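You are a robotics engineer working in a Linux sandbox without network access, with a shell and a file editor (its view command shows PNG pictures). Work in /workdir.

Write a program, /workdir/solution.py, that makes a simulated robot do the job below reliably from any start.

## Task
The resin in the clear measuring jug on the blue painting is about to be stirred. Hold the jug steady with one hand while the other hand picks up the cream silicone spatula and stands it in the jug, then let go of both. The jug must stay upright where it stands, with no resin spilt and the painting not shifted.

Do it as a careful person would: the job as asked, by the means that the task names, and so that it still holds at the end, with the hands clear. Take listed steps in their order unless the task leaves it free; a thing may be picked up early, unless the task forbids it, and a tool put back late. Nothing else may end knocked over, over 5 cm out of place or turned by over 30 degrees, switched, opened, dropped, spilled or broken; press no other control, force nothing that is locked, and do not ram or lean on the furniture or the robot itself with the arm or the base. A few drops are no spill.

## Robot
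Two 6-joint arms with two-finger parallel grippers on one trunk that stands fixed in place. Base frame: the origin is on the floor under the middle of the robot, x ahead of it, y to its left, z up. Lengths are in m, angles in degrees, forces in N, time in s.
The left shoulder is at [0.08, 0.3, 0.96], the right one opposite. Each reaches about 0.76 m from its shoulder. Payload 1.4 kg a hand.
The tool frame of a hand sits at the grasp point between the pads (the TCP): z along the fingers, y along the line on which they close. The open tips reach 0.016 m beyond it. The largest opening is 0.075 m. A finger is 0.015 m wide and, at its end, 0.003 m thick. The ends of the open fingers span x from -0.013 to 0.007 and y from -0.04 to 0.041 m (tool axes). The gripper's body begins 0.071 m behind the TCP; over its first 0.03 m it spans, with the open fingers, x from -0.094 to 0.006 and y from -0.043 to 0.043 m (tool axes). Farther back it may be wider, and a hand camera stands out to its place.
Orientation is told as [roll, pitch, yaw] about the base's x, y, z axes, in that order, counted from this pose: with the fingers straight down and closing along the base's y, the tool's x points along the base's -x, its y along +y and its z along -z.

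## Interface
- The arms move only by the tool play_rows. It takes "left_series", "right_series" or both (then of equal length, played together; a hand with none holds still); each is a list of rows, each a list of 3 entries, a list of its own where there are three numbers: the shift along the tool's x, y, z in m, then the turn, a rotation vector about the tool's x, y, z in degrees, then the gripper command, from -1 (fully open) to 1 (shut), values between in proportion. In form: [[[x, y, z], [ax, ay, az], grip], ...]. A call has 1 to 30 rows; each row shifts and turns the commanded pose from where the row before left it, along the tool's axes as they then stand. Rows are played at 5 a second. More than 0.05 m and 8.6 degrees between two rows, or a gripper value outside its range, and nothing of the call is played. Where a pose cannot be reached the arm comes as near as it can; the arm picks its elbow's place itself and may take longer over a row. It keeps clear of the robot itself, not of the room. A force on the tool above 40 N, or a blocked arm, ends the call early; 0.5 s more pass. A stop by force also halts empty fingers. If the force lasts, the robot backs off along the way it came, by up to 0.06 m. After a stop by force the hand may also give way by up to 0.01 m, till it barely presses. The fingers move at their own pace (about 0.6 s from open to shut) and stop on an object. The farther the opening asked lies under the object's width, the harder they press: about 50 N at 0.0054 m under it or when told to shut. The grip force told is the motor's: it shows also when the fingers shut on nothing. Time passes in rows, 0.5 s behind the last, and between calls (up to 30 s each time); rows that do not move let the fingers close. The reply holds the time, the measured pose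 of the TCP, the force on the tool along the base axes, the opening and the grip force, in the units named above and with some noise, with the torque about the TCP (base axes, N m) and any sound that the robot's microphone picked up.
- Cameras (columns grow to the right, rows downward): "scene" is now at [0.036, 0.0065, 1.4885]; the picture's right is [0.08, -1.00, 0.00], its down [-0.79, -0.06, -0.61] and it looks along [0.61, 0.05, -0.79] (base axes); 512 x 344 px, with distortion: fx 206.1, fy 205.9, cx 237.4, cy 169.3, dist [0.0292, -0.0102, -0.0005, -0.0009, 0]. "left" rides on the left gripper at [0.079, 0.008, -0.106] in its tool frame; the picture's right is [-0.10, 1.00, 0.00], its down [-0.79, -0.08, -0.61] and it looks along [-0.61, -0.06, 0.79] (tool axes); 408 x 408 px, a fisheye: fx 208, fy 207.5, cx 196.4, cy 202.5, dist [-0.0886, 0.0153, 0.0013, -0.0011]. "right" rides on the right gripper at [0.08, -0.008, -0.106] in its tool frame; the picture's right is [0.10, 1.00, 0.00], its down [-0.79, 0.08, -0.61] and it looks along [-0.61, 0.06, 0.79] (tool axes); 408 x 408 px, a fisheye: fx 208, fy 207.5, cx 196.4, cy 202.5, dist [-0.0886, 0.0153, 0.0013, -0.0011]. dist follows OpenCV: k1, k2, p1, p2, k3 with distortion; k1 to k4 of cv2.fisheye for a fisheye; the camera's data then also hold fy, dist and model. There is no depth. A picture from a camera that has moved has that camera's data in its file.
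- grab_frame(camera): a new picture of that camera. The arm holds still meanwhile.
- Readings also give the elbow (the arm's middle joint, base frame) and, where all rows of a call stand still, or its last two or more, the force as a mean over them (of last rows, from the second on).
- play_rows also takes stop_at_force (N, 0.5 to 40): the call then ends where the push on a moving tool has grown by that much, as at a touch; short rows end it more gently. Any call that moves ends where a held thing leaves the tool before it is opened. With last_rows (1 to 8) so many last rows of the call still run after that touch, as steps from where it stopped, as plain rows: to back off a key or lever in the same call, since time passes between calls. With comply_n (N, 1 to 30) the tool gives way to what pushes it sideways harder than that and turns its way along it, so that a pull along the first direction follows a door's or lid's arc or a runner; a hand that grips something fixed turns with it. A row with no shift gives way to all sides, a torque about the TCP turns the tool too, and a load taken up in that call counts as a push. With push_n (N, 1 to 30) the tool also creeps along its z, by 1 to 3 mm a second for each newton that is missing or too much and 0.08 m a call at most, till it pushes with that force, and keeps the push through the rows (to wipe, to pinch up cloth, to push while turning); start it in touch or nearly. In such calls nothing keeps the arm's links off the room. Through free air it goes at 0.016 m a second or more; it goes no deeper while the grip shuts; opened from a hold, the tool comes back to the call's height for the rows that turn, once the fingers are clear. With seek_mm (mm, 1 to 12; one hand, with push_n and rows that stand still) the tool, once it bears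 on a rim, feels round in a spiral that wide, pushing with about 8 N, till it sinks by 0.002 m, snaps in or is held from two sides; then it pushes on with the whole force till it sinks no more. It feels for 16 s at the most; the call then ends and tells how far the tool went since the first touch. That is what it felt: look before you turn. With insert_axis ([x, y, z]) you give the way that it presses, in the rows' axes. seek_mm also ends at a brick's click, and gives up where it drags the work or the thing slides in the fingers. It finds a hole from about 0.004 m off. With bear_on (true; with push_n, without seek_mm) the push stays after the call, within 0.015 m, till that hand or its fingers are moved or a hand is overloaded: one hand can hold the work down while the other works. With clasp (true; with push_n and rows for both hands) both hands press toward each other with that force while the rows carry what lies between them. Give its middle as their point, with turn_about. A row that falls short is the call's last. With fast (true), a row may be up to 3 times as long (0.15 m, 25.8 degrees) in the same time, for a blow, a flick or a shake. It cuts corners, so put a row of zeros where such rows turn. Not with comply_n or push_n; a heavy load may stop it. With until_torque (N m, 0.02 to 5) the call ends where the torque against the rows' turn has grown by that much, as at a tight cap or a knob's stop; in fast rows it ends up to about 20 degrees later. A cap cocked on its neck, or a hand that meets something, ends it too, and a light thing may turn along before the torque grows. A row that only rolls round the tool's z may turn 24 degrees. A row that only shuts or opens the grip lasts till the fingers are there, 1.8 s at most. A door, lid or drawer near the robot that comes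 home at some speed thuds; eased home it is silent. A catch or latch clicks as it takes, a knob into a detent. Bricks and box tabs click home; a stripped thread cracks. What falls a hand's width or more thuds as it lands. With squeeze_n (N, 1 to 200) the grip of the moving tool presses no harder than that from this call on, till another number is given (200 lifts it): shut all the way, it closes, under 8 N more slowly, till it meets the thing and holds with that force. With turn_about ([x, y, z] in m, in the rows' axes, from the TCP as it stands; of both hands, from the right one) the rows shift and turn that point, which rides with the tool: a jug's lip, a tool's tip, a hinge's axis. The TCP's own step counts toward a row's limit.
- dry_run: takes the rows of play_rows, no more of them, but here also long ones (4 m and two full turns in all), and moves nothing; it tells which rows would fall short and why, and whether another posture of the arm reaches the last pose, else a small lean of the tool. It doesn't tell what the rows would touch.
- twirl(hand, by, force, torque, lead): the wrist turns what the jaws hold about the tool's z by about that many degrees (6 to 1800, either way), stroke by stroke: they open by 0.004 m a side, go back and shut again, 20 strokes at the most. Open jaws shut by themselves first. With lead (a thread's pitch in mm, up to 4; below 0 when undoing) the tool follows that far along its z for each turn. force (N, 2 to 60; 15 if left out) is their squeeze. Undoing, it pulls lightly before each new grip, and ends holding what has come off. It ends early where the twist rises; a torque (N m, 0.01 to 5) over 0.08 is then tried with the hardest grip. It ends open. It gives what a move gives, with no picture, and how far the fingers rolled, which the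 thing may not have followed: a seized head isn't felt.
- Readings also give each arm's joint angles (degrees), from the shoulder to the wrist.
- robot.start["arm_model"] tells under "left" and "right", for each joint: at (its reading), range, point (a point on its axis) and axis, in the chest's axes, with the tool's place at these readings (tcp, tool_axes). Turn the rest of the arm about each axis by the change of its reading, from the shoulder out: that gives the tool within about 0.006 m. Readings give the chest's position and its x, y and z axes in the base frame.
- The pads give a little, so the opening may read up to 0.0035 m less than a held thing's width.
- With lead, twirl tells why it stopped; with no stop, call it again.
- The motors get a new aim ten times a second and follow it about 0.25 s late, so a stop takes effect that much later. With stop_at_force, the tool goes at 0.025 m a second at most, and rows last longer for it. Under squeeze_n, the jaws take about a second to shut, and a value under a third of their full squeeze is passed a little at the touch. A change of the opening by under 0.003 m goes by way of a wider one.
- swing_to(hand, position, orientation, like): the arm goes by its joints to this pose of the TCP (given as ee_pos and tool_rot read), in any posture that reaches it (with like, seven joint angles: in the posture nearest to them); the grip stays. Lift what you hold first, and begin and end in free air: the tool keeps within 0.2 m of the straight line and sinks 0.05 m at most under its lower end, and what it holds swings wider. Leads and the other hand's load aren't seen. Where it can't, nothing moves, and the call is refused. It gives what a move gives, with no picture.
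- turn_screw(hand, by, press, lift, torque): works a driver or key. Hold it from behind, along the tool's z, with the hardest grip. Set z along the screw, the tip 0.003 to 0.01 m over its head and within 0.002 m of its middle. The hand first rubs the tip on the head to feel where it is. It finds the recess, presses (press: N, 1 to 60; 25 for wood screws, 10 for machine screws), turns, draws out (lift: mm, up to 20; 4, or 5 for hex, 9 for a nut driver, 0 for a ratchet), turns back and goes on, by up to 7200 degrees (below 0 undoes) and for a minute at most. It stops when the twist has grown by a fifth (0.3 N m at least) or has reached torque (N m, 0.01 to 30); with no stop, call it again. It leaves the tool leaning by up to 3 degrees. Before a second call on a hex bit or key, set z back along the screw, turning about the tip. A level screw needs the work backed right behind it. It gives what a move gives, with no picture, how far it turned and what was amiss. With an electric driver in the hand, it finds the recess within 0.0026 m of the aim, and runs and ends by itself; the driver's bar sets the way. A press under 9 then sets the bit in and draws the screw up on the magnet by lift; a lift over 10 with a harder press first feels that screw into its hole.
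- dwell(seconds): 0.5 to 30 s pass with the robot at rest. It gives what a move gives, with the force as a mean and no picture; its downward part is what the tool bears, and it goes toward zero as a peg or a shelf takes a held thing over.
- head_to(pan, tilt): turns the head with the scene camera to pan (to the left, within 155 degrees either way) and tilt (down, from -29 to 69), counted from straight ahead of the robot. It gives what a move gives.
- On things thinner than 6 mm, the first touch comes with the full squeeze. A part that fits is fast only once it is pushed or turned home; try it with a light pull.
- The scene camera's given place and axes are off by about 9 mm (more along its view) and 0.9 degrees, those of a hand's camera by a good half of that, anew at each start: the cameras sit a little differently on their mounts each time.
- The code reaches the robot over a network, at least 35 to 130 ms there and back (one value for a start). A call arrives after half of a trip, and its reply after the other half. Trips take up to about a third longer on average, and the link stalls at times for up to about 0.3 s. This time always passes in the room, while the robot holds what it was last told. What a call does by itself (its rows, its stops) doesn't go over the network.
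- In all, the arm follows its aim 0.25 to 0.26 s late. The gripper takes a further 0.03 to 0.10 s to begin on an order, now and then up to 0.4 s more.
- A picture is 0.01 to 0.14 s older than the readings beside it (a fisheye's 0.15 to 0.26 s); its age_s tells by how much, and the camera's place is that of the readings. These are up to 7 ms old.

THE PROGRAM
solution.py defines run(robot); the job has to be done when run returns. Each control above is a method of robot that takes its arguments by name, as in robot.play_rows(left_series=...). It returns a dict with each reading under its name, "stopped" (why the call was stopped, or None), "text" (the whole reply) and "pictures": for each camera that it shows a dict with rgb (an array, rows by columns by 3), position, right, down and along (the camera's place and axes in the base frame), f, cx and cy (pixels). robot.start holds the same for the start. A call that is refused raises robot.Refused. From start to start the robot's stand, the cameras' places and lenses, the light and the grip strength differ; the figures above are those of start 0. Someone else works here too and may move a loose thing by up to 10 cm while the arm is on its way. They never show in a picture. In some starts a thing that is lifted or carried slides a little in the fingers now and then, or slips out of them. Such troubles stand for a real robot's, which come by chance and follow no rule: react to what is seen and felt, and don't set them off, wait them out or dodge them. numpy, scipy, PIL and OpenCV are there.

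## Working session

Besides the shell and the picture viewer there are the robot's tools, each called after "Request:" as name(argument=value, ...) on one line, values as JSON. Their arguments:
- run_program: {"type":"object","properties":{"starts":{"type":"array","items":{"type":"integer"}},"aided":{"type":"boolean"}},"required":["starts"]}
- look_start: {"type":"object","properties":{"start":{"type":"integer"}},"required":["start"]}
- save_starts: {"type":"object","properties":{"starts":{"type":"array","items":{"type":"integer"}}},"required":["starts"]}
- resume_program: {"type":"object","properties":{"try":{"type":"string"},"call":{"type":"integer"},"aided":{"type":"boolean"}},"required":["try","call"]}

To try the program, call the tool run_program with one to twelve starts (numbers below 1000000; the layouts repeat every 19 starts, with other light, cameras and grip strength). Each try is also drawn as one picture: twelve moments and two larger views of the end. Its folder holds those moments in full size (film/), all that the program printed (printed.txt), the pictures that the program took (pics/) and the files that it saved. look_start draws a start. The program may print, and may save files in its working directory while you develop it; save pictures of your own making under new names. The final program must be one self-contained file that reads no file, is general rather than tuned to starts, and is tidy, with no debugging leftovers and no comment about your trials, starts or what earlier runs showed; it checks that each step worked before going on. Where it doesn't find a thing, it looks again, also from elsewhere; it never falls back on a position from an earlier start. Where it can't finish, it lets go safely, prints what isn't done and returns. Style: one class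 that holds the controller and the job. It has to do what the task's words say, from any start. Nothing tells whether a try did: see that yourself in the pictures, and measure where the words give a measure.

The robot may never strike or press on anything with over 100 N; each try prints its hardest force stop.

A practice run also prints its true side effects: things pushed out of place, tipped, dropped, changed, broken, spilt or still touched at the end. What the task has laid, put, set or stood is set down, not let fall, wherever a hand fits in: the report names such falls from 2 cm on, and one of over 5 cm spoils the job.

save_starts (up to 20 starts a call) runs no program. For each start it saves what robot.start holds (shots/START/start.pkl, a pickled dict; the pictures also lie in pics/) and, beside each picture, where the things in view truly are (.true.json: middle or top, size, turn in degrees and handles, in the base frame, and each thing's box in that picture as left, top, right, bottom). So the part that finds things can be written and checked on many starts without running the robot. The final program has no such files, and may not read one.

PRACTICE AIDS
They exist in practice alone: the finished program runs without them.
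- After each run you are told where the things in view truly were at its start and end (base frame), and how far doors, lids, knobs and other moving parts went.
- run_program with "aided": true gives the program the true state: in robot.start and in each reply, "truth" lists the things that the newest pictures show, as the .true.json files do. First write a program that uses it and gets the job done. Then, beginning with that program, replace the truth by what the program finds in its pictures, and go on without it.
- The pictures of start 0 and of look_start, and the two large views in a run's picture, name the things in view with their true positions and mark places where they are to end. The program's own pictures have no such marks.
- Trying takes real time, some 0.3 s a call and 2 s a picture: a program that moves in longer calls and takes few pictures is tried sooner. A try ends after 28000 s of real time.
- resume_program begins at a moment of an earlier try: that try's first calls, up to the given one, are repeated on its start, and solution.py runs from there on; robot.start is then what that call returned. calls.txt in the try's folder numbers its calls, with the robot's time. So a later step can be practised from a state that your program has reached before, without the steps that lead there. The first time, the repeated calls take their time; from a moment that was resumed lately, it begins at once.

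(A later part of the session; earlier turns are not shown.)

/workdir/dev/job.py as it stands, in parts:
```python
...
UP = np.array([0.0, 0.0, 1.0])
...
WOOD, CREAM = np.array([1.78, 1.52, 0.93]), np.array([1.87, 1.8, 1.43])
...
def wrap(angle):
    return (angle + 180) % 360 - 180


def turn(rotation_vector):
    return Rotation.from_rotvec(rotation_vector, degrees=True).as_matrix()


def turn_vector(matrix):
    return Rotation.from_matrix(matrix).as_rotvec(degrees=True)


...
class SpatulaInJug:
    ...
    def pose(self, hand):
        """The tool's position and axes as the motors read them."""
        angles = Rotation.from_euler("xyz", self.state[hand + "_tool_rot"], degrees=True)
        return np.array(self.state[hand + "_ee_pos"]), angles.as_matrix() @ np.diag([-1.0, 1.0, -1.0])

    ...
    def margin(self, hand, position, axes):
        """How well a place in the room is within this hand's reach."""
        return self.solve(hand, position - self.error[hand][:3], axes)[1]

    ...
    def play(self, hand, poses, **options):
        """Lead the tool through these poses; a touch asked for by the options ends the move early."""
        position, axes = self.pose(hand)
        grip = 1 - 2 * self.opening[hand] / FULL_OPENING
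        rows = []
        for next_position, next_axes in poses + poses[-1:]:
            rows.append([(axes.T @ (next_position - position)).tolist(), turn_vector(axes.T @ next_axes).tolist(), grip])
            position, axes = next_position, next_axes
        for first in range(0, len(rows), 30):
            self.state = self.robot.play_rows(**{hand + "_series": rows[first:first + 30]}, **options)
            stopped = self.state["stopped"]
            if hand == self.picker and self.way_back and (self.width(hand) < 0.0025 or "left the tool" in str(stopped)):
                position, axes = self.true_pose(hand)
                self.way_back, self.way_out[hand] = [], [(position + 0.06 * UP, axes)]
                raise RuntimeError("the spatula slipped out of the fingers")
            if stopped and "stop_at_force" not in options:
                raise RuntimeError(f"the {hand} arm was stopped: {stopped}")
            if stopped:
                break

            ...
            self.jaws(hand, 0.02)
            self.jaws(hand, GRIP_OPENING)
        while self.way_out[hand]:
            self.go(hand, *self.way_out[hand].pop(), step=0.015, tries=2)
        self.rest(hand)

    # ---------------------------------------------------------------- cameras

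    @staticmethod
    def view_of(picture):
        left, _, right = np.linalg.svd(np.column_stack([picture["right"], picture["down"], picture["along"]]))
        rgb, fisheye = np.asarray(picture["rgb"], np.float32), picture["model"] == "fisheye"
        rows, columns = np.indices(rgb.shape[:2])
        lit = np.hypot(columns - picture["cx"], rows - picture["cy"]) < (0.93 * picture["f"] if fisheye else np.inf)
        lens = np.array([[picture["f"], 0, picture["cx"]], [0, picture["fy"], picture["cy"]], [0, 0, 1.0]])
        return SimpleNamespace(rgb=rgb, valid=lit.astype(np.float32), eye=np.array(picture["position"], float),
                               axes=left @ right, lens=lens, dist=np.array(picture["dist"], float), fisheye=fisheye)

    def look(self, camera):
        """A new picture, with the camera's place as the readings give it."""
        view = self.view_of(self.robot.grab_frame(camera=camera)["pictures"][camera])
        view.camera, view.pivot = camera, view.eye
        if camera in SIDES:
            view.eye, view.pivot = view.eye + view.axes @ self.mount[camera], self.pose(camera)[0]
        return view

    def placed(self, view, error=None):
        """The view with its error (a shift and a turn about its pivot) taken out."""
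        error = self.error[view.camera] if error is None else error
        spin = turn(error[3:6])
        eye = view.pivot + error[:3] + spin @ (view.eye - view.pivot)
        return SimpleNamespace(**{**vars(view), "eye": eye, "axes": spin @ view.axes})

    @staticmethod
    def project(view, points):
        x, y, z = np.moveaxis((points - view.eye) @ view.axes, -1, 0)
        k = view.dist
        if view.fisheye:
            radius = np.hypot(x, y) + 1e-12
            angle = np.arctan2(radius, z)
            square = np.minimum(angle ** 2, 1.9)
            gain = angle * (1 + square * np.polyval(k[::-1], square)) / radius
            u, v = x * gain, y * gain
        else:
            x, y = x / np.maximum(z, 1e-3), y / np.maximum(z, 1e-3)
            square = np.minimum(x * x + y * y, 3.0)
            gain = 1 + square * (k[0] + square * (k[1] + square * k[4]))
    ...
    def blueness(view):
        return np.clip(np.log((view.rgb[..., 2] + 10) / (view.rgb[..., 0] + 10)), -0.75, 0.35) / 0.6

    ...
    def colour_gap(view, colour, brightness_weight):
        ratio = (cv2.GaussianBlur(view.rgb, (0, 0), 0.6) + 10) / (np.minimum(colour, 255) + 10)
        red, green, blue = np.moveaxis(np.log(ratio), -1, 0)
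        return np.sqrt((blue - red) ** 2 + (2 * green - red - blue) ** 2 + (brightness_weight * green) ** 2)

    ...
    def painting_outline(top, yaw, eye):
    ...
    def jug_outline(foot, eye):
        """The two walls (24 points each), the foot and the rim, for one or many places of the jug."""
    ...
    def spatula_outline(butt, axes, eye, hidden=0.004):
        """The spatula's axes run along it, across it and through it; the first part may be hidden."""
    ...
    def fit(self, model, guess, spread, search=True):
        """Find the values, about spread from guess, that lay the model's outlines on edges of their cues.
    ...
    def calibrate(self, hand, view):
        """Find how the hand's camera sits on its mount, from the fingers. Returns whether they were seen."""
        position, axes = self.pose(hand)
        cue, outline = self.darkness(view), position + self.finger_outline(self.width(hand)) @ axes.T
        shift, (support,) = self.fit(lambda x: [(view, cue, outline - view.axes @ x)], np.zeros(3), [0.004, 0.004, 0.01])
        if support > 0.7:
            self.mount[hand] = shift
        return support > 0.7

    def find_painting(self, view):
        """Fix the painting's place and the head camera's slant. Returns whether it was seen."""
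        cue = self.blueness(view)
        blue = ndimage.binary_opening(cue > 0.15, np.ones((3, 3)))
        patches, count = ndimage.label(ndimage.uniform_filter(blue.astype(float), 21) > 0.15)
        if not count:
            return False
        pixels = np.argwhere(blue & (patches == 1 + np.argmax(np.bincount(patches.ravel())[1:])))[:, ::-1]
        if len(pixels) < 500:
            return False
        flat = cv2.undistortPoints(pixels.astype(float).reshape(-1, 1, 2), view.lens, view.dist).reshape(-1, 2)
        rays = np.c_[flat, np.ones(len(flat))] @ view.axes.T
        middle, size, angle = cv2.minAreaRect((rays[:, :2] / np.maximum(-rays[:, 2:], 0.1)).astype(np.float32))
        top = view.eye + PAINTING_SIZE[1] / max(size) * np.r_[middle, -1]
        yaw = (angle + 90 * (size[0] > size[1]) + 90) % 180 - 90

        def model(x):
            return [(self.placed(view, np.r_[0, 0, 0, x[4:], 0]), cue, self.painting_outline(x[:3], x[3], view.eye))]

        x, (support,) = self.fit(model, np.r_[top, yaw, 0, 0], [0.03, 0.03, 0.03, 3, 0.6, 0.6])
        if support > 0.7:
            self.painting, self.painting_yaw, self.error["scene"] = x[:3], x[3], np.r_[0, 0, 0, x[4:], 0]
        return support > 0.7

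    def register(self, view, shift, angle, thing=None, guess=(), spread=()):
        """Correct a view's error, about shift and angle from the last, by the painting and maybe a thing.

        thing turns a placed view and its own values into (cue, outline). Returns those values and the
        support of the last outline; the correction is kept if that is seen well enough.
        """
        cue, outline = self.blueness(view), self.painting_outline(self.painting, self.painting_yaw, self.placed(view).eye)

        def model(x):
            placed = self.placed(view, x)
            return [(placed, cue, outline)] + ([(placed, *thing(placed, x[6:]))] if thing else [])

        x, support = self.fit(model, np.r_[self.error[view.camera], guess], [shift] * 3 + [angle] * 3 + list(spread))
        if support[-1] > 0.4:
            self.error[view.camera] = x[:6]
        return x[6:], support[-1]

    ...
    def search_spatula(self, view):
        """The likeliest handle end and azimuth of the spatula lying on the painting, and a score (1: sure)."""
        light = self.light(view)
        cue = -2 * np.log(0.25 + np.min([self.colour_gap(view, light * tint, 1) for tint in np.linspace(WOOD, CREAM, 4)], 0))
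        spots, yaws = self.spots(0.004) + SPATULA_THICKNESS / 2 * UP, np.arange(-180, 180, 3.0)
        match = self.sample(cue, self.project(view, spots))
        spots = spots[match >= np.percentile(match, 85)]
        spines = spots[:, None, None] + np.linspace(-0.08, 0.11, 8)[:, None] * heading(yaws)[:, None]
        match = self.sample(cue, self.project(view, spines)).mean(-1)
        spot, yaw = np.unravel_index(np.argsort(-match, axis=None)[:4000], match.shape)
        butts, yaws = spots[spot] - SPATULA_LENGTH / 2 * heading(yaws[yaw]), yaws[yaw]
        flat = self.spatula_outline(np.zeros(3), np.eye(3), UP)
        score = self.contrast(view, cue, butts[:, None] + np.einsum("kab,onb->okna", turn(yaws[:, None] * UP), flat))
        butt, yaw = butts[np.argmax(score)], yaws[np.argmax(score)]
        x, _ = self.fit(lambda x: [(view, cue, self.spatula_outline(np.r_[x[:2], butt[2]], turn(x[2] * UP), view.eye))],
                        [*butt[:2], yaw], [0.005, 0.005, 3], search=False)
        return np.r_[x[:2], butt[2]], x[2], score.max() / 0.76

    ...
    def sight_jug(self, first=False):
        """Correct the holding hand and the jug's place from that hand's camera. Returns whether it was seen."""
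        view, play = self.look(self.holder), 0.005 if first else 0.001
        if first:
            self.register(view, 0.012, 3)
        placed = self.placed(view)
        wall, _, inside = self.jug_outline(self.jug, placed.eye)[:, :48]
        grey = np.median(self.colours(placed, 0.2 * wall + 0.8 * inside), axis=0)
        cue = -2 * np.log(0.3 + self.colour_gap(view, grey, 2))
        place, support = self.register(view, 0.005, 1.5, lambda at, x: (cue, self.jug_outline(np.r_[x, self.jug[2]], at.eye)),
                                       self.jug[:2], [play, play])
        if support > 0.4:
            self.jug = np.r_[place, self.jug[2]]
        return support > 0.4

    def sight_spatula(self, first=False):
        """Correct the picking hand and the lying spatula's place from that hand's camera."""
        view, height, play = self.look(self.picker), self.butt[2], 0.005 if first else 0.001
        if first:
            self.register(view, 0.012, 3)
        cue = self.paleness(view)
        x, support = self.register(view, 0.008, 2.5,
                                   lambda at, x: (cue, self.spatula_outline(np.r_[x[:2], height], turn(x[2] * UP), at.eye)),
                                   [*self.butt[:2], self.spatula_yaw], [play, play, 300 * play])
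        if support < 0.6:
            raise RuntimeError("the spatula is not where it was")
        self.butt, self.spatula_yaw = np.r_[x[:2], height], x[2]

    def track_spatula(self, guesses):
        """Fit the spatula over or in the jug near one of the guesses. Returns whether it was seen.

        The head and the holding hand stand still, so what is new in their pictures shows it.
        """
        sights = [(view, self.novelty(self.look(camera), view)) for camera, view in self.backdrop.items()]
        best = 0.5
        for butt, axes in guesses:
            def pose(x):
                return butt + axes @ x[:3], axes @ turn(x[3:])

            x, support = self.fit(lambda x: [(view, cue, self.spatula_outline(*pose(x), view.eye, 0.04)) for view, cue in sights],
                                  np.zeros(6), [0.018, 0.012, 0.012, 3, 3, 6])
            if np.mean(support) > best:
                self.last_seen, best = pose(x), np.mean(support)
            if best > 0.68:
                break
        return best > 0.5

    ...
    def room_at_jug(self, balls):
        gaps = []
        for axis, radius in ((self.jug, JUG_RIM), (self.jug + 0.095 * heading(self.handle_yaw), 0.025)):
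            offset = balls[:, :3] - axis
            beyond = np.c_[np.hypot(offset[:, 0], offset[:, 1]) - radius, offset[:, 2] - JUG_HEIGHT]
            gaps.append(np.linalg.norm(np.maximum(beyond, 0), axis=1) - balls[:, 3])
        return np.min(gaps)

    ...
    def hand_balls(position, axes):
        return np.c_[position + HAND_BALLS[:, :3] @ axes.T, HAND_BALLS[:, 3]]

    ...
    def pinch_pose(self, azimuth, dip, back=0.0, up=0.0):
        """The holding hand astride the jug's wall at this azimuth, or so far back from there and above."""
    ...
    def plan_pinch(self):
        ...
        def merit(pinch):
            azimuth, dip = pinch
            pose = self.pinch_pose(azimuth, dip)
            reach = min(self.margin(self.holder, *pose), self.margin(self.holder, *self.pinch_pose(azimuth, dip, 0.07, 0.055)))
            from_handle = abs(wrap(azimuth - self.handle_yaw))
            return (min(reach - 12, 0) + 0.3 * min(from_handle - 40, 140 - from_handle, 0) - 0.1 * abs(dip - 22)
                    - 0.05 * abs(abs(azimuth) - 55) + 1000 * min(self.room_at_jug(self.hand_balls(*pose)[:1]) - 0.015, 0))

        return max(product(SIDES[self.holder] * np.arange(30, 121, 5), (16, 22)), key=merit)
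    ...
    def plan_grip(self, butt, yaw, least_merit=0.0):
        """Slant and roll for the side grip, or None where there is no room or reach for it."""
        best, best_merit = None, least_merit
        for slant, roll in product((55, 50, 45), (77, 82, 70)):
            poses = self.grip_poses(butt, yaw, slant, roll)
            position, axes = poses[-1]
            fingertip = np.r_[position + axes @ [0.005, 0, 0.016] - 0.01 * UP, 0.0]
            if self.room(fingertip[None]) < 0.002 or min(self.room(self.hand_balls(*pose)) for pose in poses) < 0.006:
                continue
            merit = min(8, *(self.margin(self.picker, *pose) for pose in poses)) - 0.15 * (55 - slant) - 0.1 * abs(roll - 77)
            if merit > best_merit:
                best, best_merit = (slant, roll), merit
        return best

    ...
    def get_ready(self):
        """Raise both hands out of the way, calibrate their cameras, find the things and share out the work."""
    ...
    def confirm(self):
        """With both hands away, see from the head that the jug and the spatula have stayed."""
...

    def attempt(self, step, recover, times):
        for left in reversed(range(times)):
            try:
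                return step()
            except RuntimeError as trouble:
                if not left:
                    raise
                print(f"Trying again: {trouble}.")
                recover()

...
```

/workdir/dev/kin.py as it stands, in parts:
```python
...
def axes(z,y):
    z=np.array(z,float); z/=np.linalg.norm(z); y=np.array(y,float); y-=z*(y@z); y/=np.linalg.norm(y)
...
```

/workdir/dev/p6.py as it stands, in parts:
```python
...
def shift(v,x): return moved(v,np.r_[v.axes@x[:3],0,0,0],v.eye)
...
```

```bash
cd /workdir; cat dev/e3.py; cat dev/e2.py; cat dev/harness.py; cat dev/case.txt; cat solution.py
```

```text
import sys,os,re; sys.path.insert(0,'/workdir/dev')
import harness as H, job as J, numpy as np
def nextcase():
    import fcntl
    with open('/workdir/dev/case.txt','r+') as f:
        fcntl.flock(f,fcntl.LOCK_EX); L=f.read().split(); f.seek(0); f.truncate(); f.write(' '.join(L[1:])); return L[0]
class T(J.SpatulaInJug):
    case=None; n=0
    def get_ready(s):
        super().get_ready(); s.case=nextcase(); print('case',s.case)
    def raw(s,g,n=3,**k): s.state=s.robot.play_rows(left_series=[[[0,0,0],[0,0,0],g]]*n,**k)
    def drop(s): s.case=None; s.raw(0.3); s.raw(1,5)
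    def carry(s,p,R):
        s.n+=1
        if s.case==f'slip{s.n}': s.drop()
        if s.case==f'swivel{s.n}': s.case=None; s.raw(1,6,squeeze_n=1); s.raw(1,3,squeeze_n=30)
        super().carry(p,R)
    def measure_held(s):
        s.m=getattr(s,'m',0)+1
        if s.case==f'over{s.m}': s.drop()
        if s.case=='blind':
            if s.m<=2: return False
        return super().measure_held()
    def find(s,search,name):
        p,y=super().find(search,name)
        if s.case=='stale'+name: s.case=None; p=p+[-.03,.06,0]
        return p,y
def run(robot): H.run(robot,base=T)
import sys,os,re; sys.path.insert(0,'/workdir/dev')
import harness as H, job as J, numpy as np
CASES=[(.06,0,0),(.04,-.06,15),(.08,.03,-20),(.03,.05,10),(.05,-.04,-15),(.07,-.02,25)]
def nextcase():
    f='/workdir/dev/case.txt'; k=int(open(f).read()); open(f,'w').write(str(k+1)); return k
class T(J.SpatulaInJug):
    def get_ready(s):
        super().get_ready(); dx,dy,yaw=CASES[nextcase()%len(CASES)]; print('case',dx,dy,yaw)
        s.jug,s.handle_yaw=s.find(s.search_jug,'jug'); s.survey_spatula()
        butt=s.butt+.122*J.heading(s.spatula_yaw)+[dx,dy,0]-.122*J.heading(yaw)
        g=next(g for g in J.product((0.11,0.07,0.035),(0,),(60,52,45)) if s.is_free(*s.top_pose(butt,yaw,*g,.03)) and s.is_free(*s.top_pose(s.butt,s.spatula_yaw,*g,.03)))
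        s.plan_shift=lambda:(g,butt,yaw); s.shift_spatula(); del s.plan_shift
def run(robot): H.run(robot,base=T)
import sys; sys.path.insert(0,'/workdir/dev')
import numpy as np, pickle, traceback, functools
import job as J
np.set_printoptions(precision=1,suppress=True,linewidth=220)
class Rec:
    def __init__(s,robot,out): s._r=robot; s.start=robot.start; s.Refused=robot.Refused; s.log=[]; s.out=out; s.truth={}; s.last=robot.start
    def __getattr__(s,n):
        f=getattr(s._r,n)
        def g(**kw):
            r=f(**kw)
            for t in r.get('truth') or []: s.truth[t['name']]=t
            if n=='grab_frame': s.log.append((kw['camera'],r['pictures'][kw['camera']],{k:v for k,v in s.last.items() if k not in('pictures',)},r.get('truth')))
            else:
                s.last=r
                for l in r['text'].split('\n'):
                    if 'reach' in l or 'sound' in l or 'left the' in l or 'stopped' in l: print('   !',l[:110],file=s.out)
            return r
        return g
def fmt(a):
    if isinstance(a,np.ndarray): return str(a*1000) if a.shape==(3,) else ''
    if isinstance(a,(tuple,list)): return ' '.join(fmt(x) for x in a if not isinstance(x,(tuple,list)))
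    return f'{a:.3g}' if isinstance(a,float) else str(a)[:40] if isinstance(a,(str,int,np.integer,np.bool_,type(None))) else ''
def make(robot,base=None):
    out=open('detail.txt','w',buffering=1); rec=Rec(robot,out)
    class D(base or J.SpatulaInJug): pass
    def wrapm(n,after):
        f=getattr(D,n)
        def g(s,*a,**k):
            try: r=f(s,*a,**k)
            except RuntimeError as e: print(f'{s.state["time"]:6.1f} {n} RAISED {e}',file=out); raise
            print(f'{s.state["time"]:6.1f} {n}',after(s,r,*a,**k),file=out); return r
        setattr(D,n,g)
    mv=lambda s,r,h,p,R,**k: f"{h} {p*1000} err {(s.true_pose(h)[0]-p)*1000} m {s.margin(h,p,R):.0f} F {np.array(s.state[h+'_wrist_force'])} w {s.state[h+'_grip_width']} {(s.state['stopped'] or '')[:30]}"
    wrapm('go',mv); wrapm('swing',mv)
    wrapm('jaws',lambda s,r,h,w,**k:f"{h} {w} -> {s.state[h+'_grip_width']} {s.state[h+'_finger_force']}")
    wrapm('fit',lambda s,r,m,g,sp,**k:f"#{len(rec.log)-1} d {(r[0]-g)*np.where(np.array(sp)<0.2,1000,1)} sup {np.array(r[1])*100}")
    def tr(n):
        t=rec.truth.get(n); return f"truth {t['centre']} yaw {t['yaw']} tilt {t['tilt']}" if t else ''
    for n in ('search_jug','search_spatula','plan_pinch','plan_shift','stands'): wrapm(n,lambda s,r,*a:fmt(r))
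    pg=D.plan_grip
    def plan_grip(s,*a):
        r=pg(s,*a)
        if len(a)<3: print(f'{s.state["time"]:6.1f} plan_grip',r,file=out)
        return r
    D.plan_grip=plan_grip
    wrapm('sight_jug',lambda s,r,*a,**k:f"{r} {s.jug*1000} e {s.error[s.holder]*[1e3,1e3,1e3,1,1,1]} "+tr('measuring jug'))
    wrapm('sight_spatula',lambda s,r,*a,**k:f"{s.butt*1000} {s.spatula_yaw:.1f} e {s.error[s.picker]*[1e3,1e3,1e3,1,1,1]} "+tr('silicone spatula'))
    wrapm('track_spatula',lambda s,r,*a:(f"tip {np.array(s.tip_offset(*s.last_seen))*1000} lean {np.degrees(np.arccos(-s.last_seen[1][2,0])):.0f} " if r else 'None ')+tr('silicone spatula'))
    return D(rec),rec
def run(robot,base=None,go=None):
    d,rec=make(robot,base)
    try: (go or type(d).run)(d)
    finally: pickle.dump(rec.log,open('log.pkl','wb'))
import sys; sys.path.insert(0,'/workdir/dev')
from e3 import run
```

```bash
cd /workdir; python - <<'E'
s=open('dev/job.py').read()
a=s.index("    def attempt(self, step, recover, times):")
b=s.index("def run(robot):")
new='''    @staticmethod
    def attempt(step, times, recover=None):
        """Do a step; where it fails, recover and begin it again, so many times in all."""
        for count in range(1, times + 1):
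            try:
                if recover and count > 1:
                    recover()
                return step()
            except RuntimeError as trouble:
                if count == times:
                    raise
                print(f"Trying again: {trouble}.")

    def run(self):
        try:
            self.get_ready()
            self.attempt(self.hold_jug, 4, self.free_holder)
            self.attempt(self.stand_spatula, 6, self.free_picker)
            self.attempt(self.free_holder, 2)
            self.confirm()
            print("Done: the spatula stands in the jug and both hands are clear.")
        except (RuntimeError, self.robot.Refused) as trouble:
            print(f"Not done: {trouble}.")
            for free in (self.free_picker, self.free_holder):
                try:
                    self.attempt(free, 2)
                except (RuntimeError, self.robot.Refused) as hindrance:
                    print(f"A hand could not be drawn clear: {hindrance}.")


'''
s=s[:a]+new+s[b:]
open('dev/job.py','w').write(s)
E
echo -n "over2 over3 over1 slip3" > dev/case.txt; cat solution.py
```

```text
import sys; sys.path.insert(0,'/workdir/dev')
from e3 import run
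```

Request:
run_program(starts=[6,7,8,9], aided=true)

```text
start 6: the program ran to its end; ended at 148 s after 118 calls; force stops 0; side effects: none; picture: runs/016_start6/film.png
truly, at the start (base frame, m): measuring jug middle [0.591, -0.059, 1.009], turned -89.0 degrees; silicone spatula middle [0.518, 0.2, 0.942], turned -90.0 degrees; jug top [0.591, -0.076, 0.942], turned -89.0 degrees; stand cup middle [0.499, -0.273, 0.89], turned -70.0 degrees; stand cup middle [0.502, 0.239, 0.89], turned -50.0 degrees; notched spreader middle [0.521, -0.446, 0.861], turned -98.0 degrees; stoneware spatula pot middle [0.58, 0.52, 0.923], turned -90.0 degrees; second drawer middle [0.59, 0.432, 0.72], slid to 0.0 (shut 0.0, open 0.36); mixing cup middle [0.5, -0.6, 0.906], turned -90.0 degrees; fourth drawer middle [0.588, -0.45, 0.719], slid to 0.0 (shut 0.0, open 0.36); pour painting middle [0.602, 0.004, 0.929], turned -88.0 degrees; third drawer middle [0.588, 0.012, 0.719], slid to 0.0 (shut 0.0, open 0.36)
truly, at the end (base frame, m): measuring jug middle [0.587, -0.062, 1.009], turned -85.0 degrees; silicone spatula middle [0.531, -0.017, 1.044], turned 46.0 degrees; jug top [0.588, -0.08, 0.942], turned -85.0 degrees; stand cup middle [0.499, -0.273, 0.89], turned -70.0 degrees; stand cup middle [0.502, 0.239, 0.89], turned -50.0 degrees; notched spreader middle [0.521, -0.446, 0.861], turned -98.0 degrees; stoneware spatula pot middle [0.58, 0.52, 0.923], turned -90.0 degrees; mixing cup middle [0.5, -0.6, 0.906], turned -90.0 degrees; pour painting middle [0.603, 0.004, 0.929], turned -89.0 degrees
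truly, parts that move: second drawer slides from 0 (shut) to 360 (open) mm: 0 at the start, 0 to 0 on the way, 0 at the end; fourth drawer slides from 0 (shut) to 360 (open) mm: 0 at the start, 0 to 0 on the way, 0 at the end; third drawer slides from 0 (shut) to 360 (open) mm: 0 at the start, 0 to 0 on the way, 0 at the end
case over1
Trying again: the spatula slipped out of the fingers.
Trying again: the spatula is not to be seen on the painting.
Trying again: the spatula is not to be seen on the painting.
Trying again: the spatula is not to be seen on the painting.
Trying again: a pose is out of the left arm's reach.
Not done: a pose is out of the left arm's reach.

start 7: the program ran to its end; ended at 100 s after 78 calls; force stops 0; side effects: none; picture: runs/016_start7/film.png
truly, at the start (base frame, m): measuring jug middle [0.641, -0.109, 1.009], turned -89.0 degrees; silicone spatula middle [0.568, 0.15, 0.942], turned -90.0 degrees; jug top [0.641, -0.126, 0.942], turned -89.0 degrees; stand cup middle [0.549, -0.323, 0.89], turned -70.0 degrees; notched spreader middle [0.571, -0.496, 0.861], turned -98.0 degrees; stand cup middle [0.552, 0.189, 0.89], turned -50.0 degrees; fourth drawer middle [0.638, -0.5, 0.719], slid to 0.0 (shut 0.0, open 0.36); pour painting middle [0.652, -0.046, 0.929], turned -88.0 degrees; stoneware spatula pot middle [0.63, 0.47, 0.923], turned -90.0 degrees; second drawer middle [0.64, 0.382, 0.72], slid to 0.0 (shut 0.0, open 0.36); mixing cup middle [0.55, -0.65, 0.906], turned -90.0 degrees; third drawer middle [0.638, -0.038, 0.719], slid to 0.0 (shut 0.0, open 0.36); mixing cup middle [0.805, -0.427, 0.906], turned -90.0 degrees; mixing cup middle [0.77, -0.55, 0.906], turned -90.0 degrees
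truly, at the end (base frame, m): measuring jug middle [0.638, -0.111, 1.009], turned -85.0 degrees; silicone spatula middle [0.605, -0.11, 1.06], turned -29.0 degrees; jug top [0.639, -0.129, 0.942], turned -85.0 degrees; stand cup middle [0.549, -0.323, 0.89], turned -70.0 degrees; stand cup middle [0.552, 0.189, 0.89], turned -50.0 degrees; notched spreader middle [0.571, -0.496, 0.861], turned -98.0 degrees; stoneware spatula pot middle [0.63, 0.47, 0.923], turned -90.0 degrees; pour painting middle [0.653, -0.046, 0.929], turned -88.0 degrees
truly, parts that move: fourth drawer slides from 0 (shut) to 360 (open) mm: 0 at the start, 0 to 0 on the way, 0 at the end; second drawer slides from 0 (shut) to 360 (open) mm: 0 at the start, 0 to 0 on the way, 0 at the end; third drawer slides from 0 (shut) to 360 (open) mm: 0 at the start, 0 to 0 on the way, 0 at the end
case over3
Trying again: the spatula slipped out of the fingers.
Done: the spatula stands in the jug and both hands are clear.

start 8: the program ran to its end; ended at 104 s after 77 calls; force stops 0; side effects: none; picture: runs/016_start8/film.png
truly, at the start (base frame, m): measuring jug middle [0.591, -0.109, 1.009], turned -89.0 degrees; silicone spatula middle [0.518, 0.15, 0.942], turned -90.0 degrees; jug top [0.591, -0.126, 0.942], turned -89.0 degrees; stand cup middle [0.499, -0.323, 0.89], turned -70.0 degrees; stand cup middle [0.502, 0.189, 0.89], turned -50.0 degrees; notched spreader middle [0.521, -0.496, 0.861], turned -98.0 degrees; stoneware spatula pot middle [0.58, 0.47, 0.923], turned -90.0 degrees; second drawer middle [0.59, 0.382, 0.72], slid to 0.0 (shut 0.0, open 0.36); fourth drawer middle [0.588, -0.5, 0.719], slid to 0.0 (shut 0.0, open 0.36); pour painting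 middle [0.602, -0.046, 0.929], turned -88.0 degrees; mixing cup middle [0.5, -0.65, 0.906], turned -90.0 degrees; third drawer middle [0.588, -0.038, 0.719], slid to 0.0 (shut 0.0, open 0.36); spirit level middle [0.65, 0.575, 0.886], turned 2.0 degrees
truly, at the end (base frame, m): measuring jug middle [0.589, -0.11, 1.009], turned -87.0 degrees; silicone spatula middle [0.57, -0.104, 1.044], turned 41.0 degrees; jug top [0.59, -0.128, 0.942], turned -87.0 degrees; stand cup middle [0.499, -0.323, 0.89], turned -70.0 degrees; stand cup middle [0.502, 0.189, 0.89], turned -50.0 degrees; notched spreader middle [0.521, -0.496, 0.861], turned -98.0 degrees; stoneware spatula pot middle [0.58, 0.47, 0.923], turned -90.0 degrees; pour painting middle [0.602, -0.046, 0.929], turned -88.0 degrees; mixing cup middle [0.5, -0.65, 0.906], turned -90.0 degrees
truly, parts that move: second drawer slides from 0 (shut) to 360 (open) mm: 0 at the start, 0 to 0 on the way, 0 at the end; fourth drawer slides from 0 (shut) to 360 (open) mm: 0 at the start, 0 to 0 on the way, 0 at the end; third drawer slides from 0 (shut) to 360 (open) mm: 0 at the start, 0 to 0 on the way, 0 at the end
case over2
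Trying again: the blade is not seen in line with the jug's mouth.
Trying again: the spatula slipped out of the fingers.
Done: the spatula stands in the jug and both hands are clear.

start 9: the program ran to its end; ended at 137 s after 112 calls; force stops 0; side effects: spatula on the floor; picture: runs/016_start9/film.png
truly, at the start (base frame, m): measuring jug middle [0.591, -0.109, 1.009], turned -89.0 degrees; silicone spatula middle [0.518, 0.15, 0.942], turned -90.0 degrees; jug top [0.591, -0.126, 0.942], turned -89.0 degrees; stand cup middle [0.499, -0.323, 0.89], turned -70.0 degrees; stand cup middle [0.502, 0.189, 0.89], turned -50.0 degrees; notched spreader middle [0.521, -0.496, 0.861], turned -98.0 degrees; stoneware spatula pot middle [0.58, 0.47, 0.923], turned -90.0 degrees; second drawer middle [0.59, 0.382, 0.72], slid to 0.0 (shut 0.0, open 0.36); fourth drawer middle [0.588, -0.5, 0.719], slid to 0.0 (shut 0.0, open 0.36); pour painting middle [0.602, -0.046, 0.929], turned -88.0 degrees; mixing cup middle [0.5, -0.65, 0.906], turned -90.0 degrees; third drawer middle [0.588, -0.038, 0.719], slid to 0.0 (shut 0.0, open 0.36); spirit level middle [0.65, 0.575, 0.886], turned 2.0 degrees
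truly, at the end (base frame, m): measuring jug middle [0.596, -0.106, 1.009], turned -93.0 degrees; jug top [0.595, -0.123, 0.942], turned -93.0 degrees; stand cup middle [0.499, -0.323, 0.89], turned -70.0 degrees; stand cup middle [0.502, 0.189, 0.89], turned -50.0 degrees; stoneware spatula pot middle [0.58, 0.47, 0.923], turned -90.0 degrees; notched spreader middle [0.521, -0.496, 0.861], turned -98.0 degrees; pour painting middle [0.604, -0.046, 0.929], turned -88.0 degrees; mixing cup middle [0.5, -0.65, 0.906], turned -90.0 degrees
truly, parts that move: second drawer slides from 0 (shut) to 360 (open) mm: 0 at the start, 0 to 0 on the way, 0 at the end; fourth drawer slides from 0 (shut) to 360 (open) mm: 0 at the start, 0 to 0 on the way, 0 at the end; third drawer slides from 0 (shut) to 360 (open) mm: 0 at the start, 0 to 0 on the way, -0 at the end
case slip3
Trying again: the spatula slipped out of the fingers.
Trying again: the spatula is not to be seen on the painting.
Trying again: the spatula is not to be seen on the painting.
Trying again: the spatula is not to be seen on the painting.
Trying again: a pose is out of the left arm's reach.
Not done: the spatula is not to be seen on the painting.
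```

View /workdir/runs/016_start6/film.png

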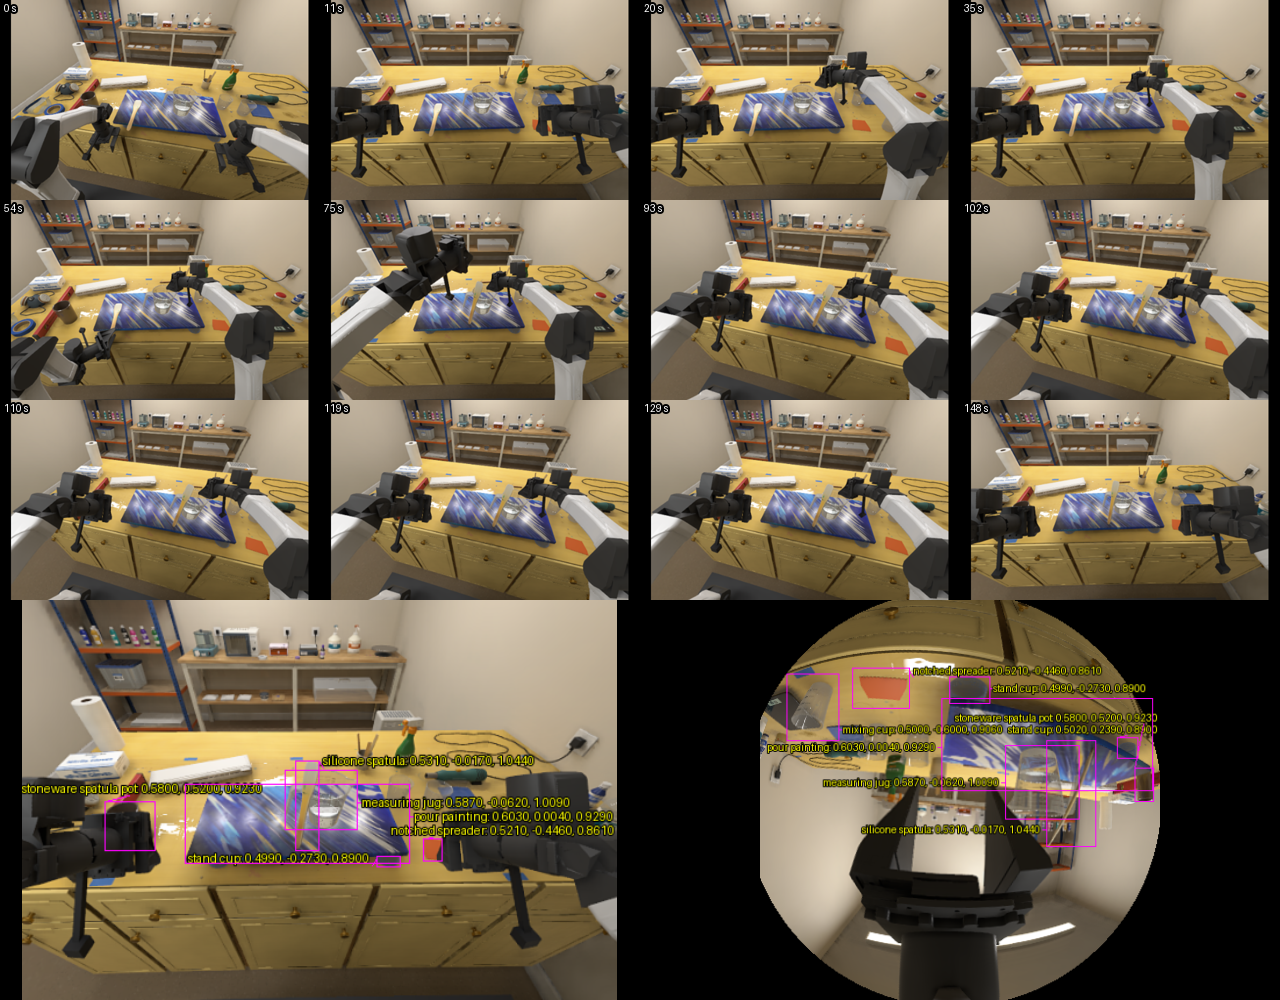

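```bash
cd /workdir; tail -n 45 runs/016_start6/detail.txt | cut -c1-200
```

```text
 113.9 fit #42 d [-0.3  1.7  0.3  0.1  0.1  0. ] sup [88.5]
 113.9 fit #42 d [ 3.5 -1.9 -1. ] sup [77.1]
 113.9 search_spatula [710.3 333.4 934.9] -79 0.806
 115.7 swing left [ 302.9  293.5 1101.9] err [-0.9 -0.1  0.1] m 32 F [ 1.3 -0.2  1.2] w 0.05 
 115.7 stands False
 115.7 fit #43 d [ 4.6 -1.2 -1.2] sup [80.]
 115.7 search_spatula [711.6 326.  934.9] -79.2 0.805
 115.7 fit #44 d [-0.8 -1.   0.8  0.   0.1 -0.1] sup [76.2]
 115.7 fit #44 d [-2.5  1.3 -1.5] sup [83.8]
 115.7 search_spatula [753.5 -23.1 934.9] 97.5 0.907
 118.4 fit #45 d [-2.2  1.5 -0.3  0.1 -0.   0. ] sup [91.2]
 118.4 fit #45 d [ 1.2 -0.8 -0.2] sup [77.1]
 118.4 search_spatula [707.5 346.4 934.9] -78.2 0.861
 120.7 fit #46 d [ 2.5 -1.6  0.2 -0.3 -0.1 -0.1] sup [90.7]
 120.7 fit #46 d [ 1.4 -2.1 -0.3] sup [71.4]
 120.7 search_spatula [708.  337.1 934.9] -78.3 0.771
 122.7 fit #47 d [-0.2  1.4  0.4  0.1  0.1  0. ] sup [88.5]
 122.7 fit #47 d [ 3.1 -1.8 -1. ] sup [74.3]
 122.7 search_spatula [709.8 333.5 934.9] -79 0.817
 124.8 jaws left 0.05 -> 0.05 0.1
 124.8 swing RAISED a pose is out of the left arm's reach
 125.9 swing left [ 302.1  292.5 1102.8] err [-0.7 -0.4 -0.1] m 32 F [-0.7  0.7 -0.6] w 0.05 
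 125.9 stands False
 125.9 fit #48 d [ 3.2 -1.8 -1.1] sup [78.1]
 125.9 search_spatula [710.  333.4 934.9] -79.1 0.799
 125.9 fit #49 d [-0.5  0.1  0.1  0.  -0.   0.1] sup [77.5]
 125.9 fit #49 d [-2.2  1.  -1.1] sup [82.9]
 125.9 search_spatula [753.9 -23.5 934.9] 97.9 0.913
 128.6 fit #50 d [-2.1  1.2 -0.7  0.1 -0.   0. ] sup [91.8]
 128.6 fit #50 d [ 1.3 -1.  -0.4] sup [81.]
 128.6 search_spatula [707.5 346.3 934.9] -78.4 0.865
 130.7 fit #51 d [ 2.3 -1.7  0.4 -0.3 -0.1 -0.1] sup [90.7]
 130.7 fit #51 d [ 1.6 -2.1 -0.2] sup [71.4]
 130.7 search_spatula [708.4 333.1 934.9] -78.2 0.792
 132.7 fit #52 d [-0.3  1.3  0.5  0.1  0.1  0.1] sup [90.7]
 132.7 fit #52 d [ 4.3 -1.5 -1.4] sup [80.]
 132.7 search_spatula [711.3 325.8 934.9] -79.4 0.808
 134.8 jaws left 0.05 -> 0.05 0.1
 134.8 swing RAISED a pose is out of the left arm's reach
 135.9 swing left [ 301.7  292.6 1102.9] err [-0.6 -0.4 -0.2] m 32 F [-0.8  0.5  0.2] w 0.05 
 137.5 jaws right 0.02 -> 0.0205 0.1
 139.2 jaws right 0.05 -> 0.0505 0.0
 141.9 go right [ 606.1 -144.4 1101.9] err [-0.5 -0.1 -0.5] m 51 F [6.5 0.9 1.1] w 0.0505 
 144.3 go right [ 584.8 -165.6 1126.9] err [-0.3 -0.3  0. ] m 48 F [4.6 0.2 1.9] w 0.0505 
 148.0 swing right [ 326.1 -301.4 1084.6] err [ 0.9 -0.3  4. ] m 32 F [3.  0.3 3.6] w 0.0505 
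```

```bash
cd /workdir; python -m pyflakes dev/job.py 2>&1 | head; awk 'length>120{print FILENAME": "FNR": "length}' dev/job.py; grep -n "open(" dev/job.py; python - <<'E'
import re
s=open('/workdir/dev/job.py').read()
for n in set(re.findall(r'\b[A-Z_]{2,}\b',s))|set(re.findall(r'def (\w+)',s)):
    if len(re.findall(r'\b'+n+r'\b',s))<2: print('once',n)
E
```

```text
python3.13: No module named pyflakes
dev/job.py: 137: 121
dev/job.py: 415: 121
dev/job.py: 450: 122
dev/job.py: 500: 125
dev/job.py: 541: 126
dev/job.py: 554: 124
dev/job.py: 571: 130
dev/job.py: 649: 127
dev/job.py: 652: 122
dev/job.py: 678: 125
once __init__
```

```bash
cd /workdir; python - <<'E'
s=open('dev/job.py').read()
def rep(a,b):
    global s
    assert s.count(a)==1,a
    s=s.replace(a,b)
rep('''            rows.append([(axes.T @ (next_position - position)).tolist(), turn_vector(axes.T @ next_axes).tolist(), grip])
''','''            shift, spin = axes.T @ (next_position - position), turn_vector(axes.T @ next_axes)
            rows.append([shift.tolist(), spin.tolist(), grip])
''')
rep('''        shift, (support,) = self.fit(lambda x: [(view, cue, outline - view.axes @ x)], np.zeros(3), [0.004, 0.004, 0.01])
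''','''        shift, (support,) = self.fit(lambda x: [(view, cue, outline - view.axes @ x)], [0, 0, 0], [0.004, 0.004, 0.01])
''')
rep('''        cue, outline = self.blueness(view), self.painting_outline(self.painting, self.painting_yaw, self.placed(view).eye)
''','''        cue = self.blueness(view)
        outline = self.painting_outline(self.painting, self.painting_yaw, self.placed(view).eye)
''')
rep('''        cue = -2 * np.log(0.25 + np.min([self.colour_gap(view, light * tint, 1) for tint in np.linspace(WOOD, CREAM, 4)], 0))
''','''        gap = np.min([self.colour_gap(view, light * tint, 1) for tint in np.linspace(WOOD, CREAM, 4)], 0)
        cue = -2 * np.log(0.25 + gap)
''')
rep('''        place, support = self.register(view, 0.005, 1.5, lambda at, x: (cue, self.jug_outline(np.r_[x, self.jug[2]], at.eye)),
                                       self.jug[:2], [play, play])
''','''
        def jug(placed, x):
            return cue, self.jug_outline(np.r_[x, self.jug[2]], placed.eye)

        place, support = self.register(view, 0.005, 1.5, jug, self.jug[:2], [play, play])
''')
rep('''        x, support = self.register(view, 0.008, 2.5,
                                   lambda at, x: (cue, self.spatula_outline(np.r_[x[:2], height], turn(x[2] * UP), at.eye)),
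                                   [*self.butt[:2], self.spatula_yaw], [play, play, 300 * play])
''','''
        def spatula(placed, x):
            return cue, self.spatula_outline(np.r_[x[:2], height], turn(x[2] * UP), placed.eye)

        guess = [*self.butt[:2], self.spatula_yaw]
        x, support = self.register(view, 0.008, 2.5, spatula, guess, [play, play, 300 * play])
''')
rep('''            x, support = self.fit(lambda x: [(view, cue, self.spatula_outline(*pose(x), view.eye, 0.04)) for view, cue in sights],
                                  np.zeros(6), [0.018, 0.012, 0.012, 3, 3, 6])
''','''            def model(x):
                return [(view, cue, self.spatula_outline(*pose(x), view.eye, 0.04)) for view, cue in sights]

            x, support = self.fit(model, np.zeros(6), [0.018, 0.012, 0.012, 3, 3, 6])
''')
rep('''            pose = self.pinch_pose(azimuth, dip)
            reach = min(self.margin(self.holder, *pose), self.margin(self.holder, *self.pinch_pose(azimuth, dip, 0.07, 0.055)))
            from_handle = abs(wrap(azimuth - self.handle_yaw))
            return (min(reach - 12, 0) + 0.3 * min(from_handle - 40, 140 - from_handle, 0) - 0.1 * abs(dip - 22)
                    - 0.05 * abs(abs(azimuth) - 55) + 1000 * min(self.room_at_jug(self.hand_balls(*pose)[:1]) - 0.015, 0))
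''','''            pose, before = self.pinch_pose(azimuth, dip), self.pinch_pose(azimuth, dip, 0.07, 0.055)
            reach = min(self.margin(self.holder, *pose), self.margin(self.holder, *before))
            from_handle = abs(wrap(azimuth - self.handle_yaw))
            camera_room = self.room_at_jug(self.hand_balls(*pose)[:1])
            return (min(reach - 12, 0) + 0.3 * min(from_handle - 40, 140 - from_handle, 0) - 0.1 * abs(dip - 22)
                    - 0.05 * abs(abs(azimuth) - 55) + 1000 * min(camera_room - 0.015, 0))
''')
rep('''            merit = min(8, *(self.margin(self.picker, *pose) for pose in poses)) - 0.15 * (55 - slant) - 0.1 * abs(roll - 77)
''','''            reach = min(self.margin(self.picker, *pose) for pose in poses)
            merit = min(reach, 8) - 0.15 * (55 - slant) - 0.1 * abs(roll - 77)
''')
open('dev/job.py','w').write(s)
E
awk 'length>120{print FILENAME": "FNR": "length}' dev/job.py; python -c "import ast;ast.parse(open('dev/job.py').read())"; cp dev/job.py solution.py; cp dev/job.py dev/job_v2.py
```

```text
(no output)
```

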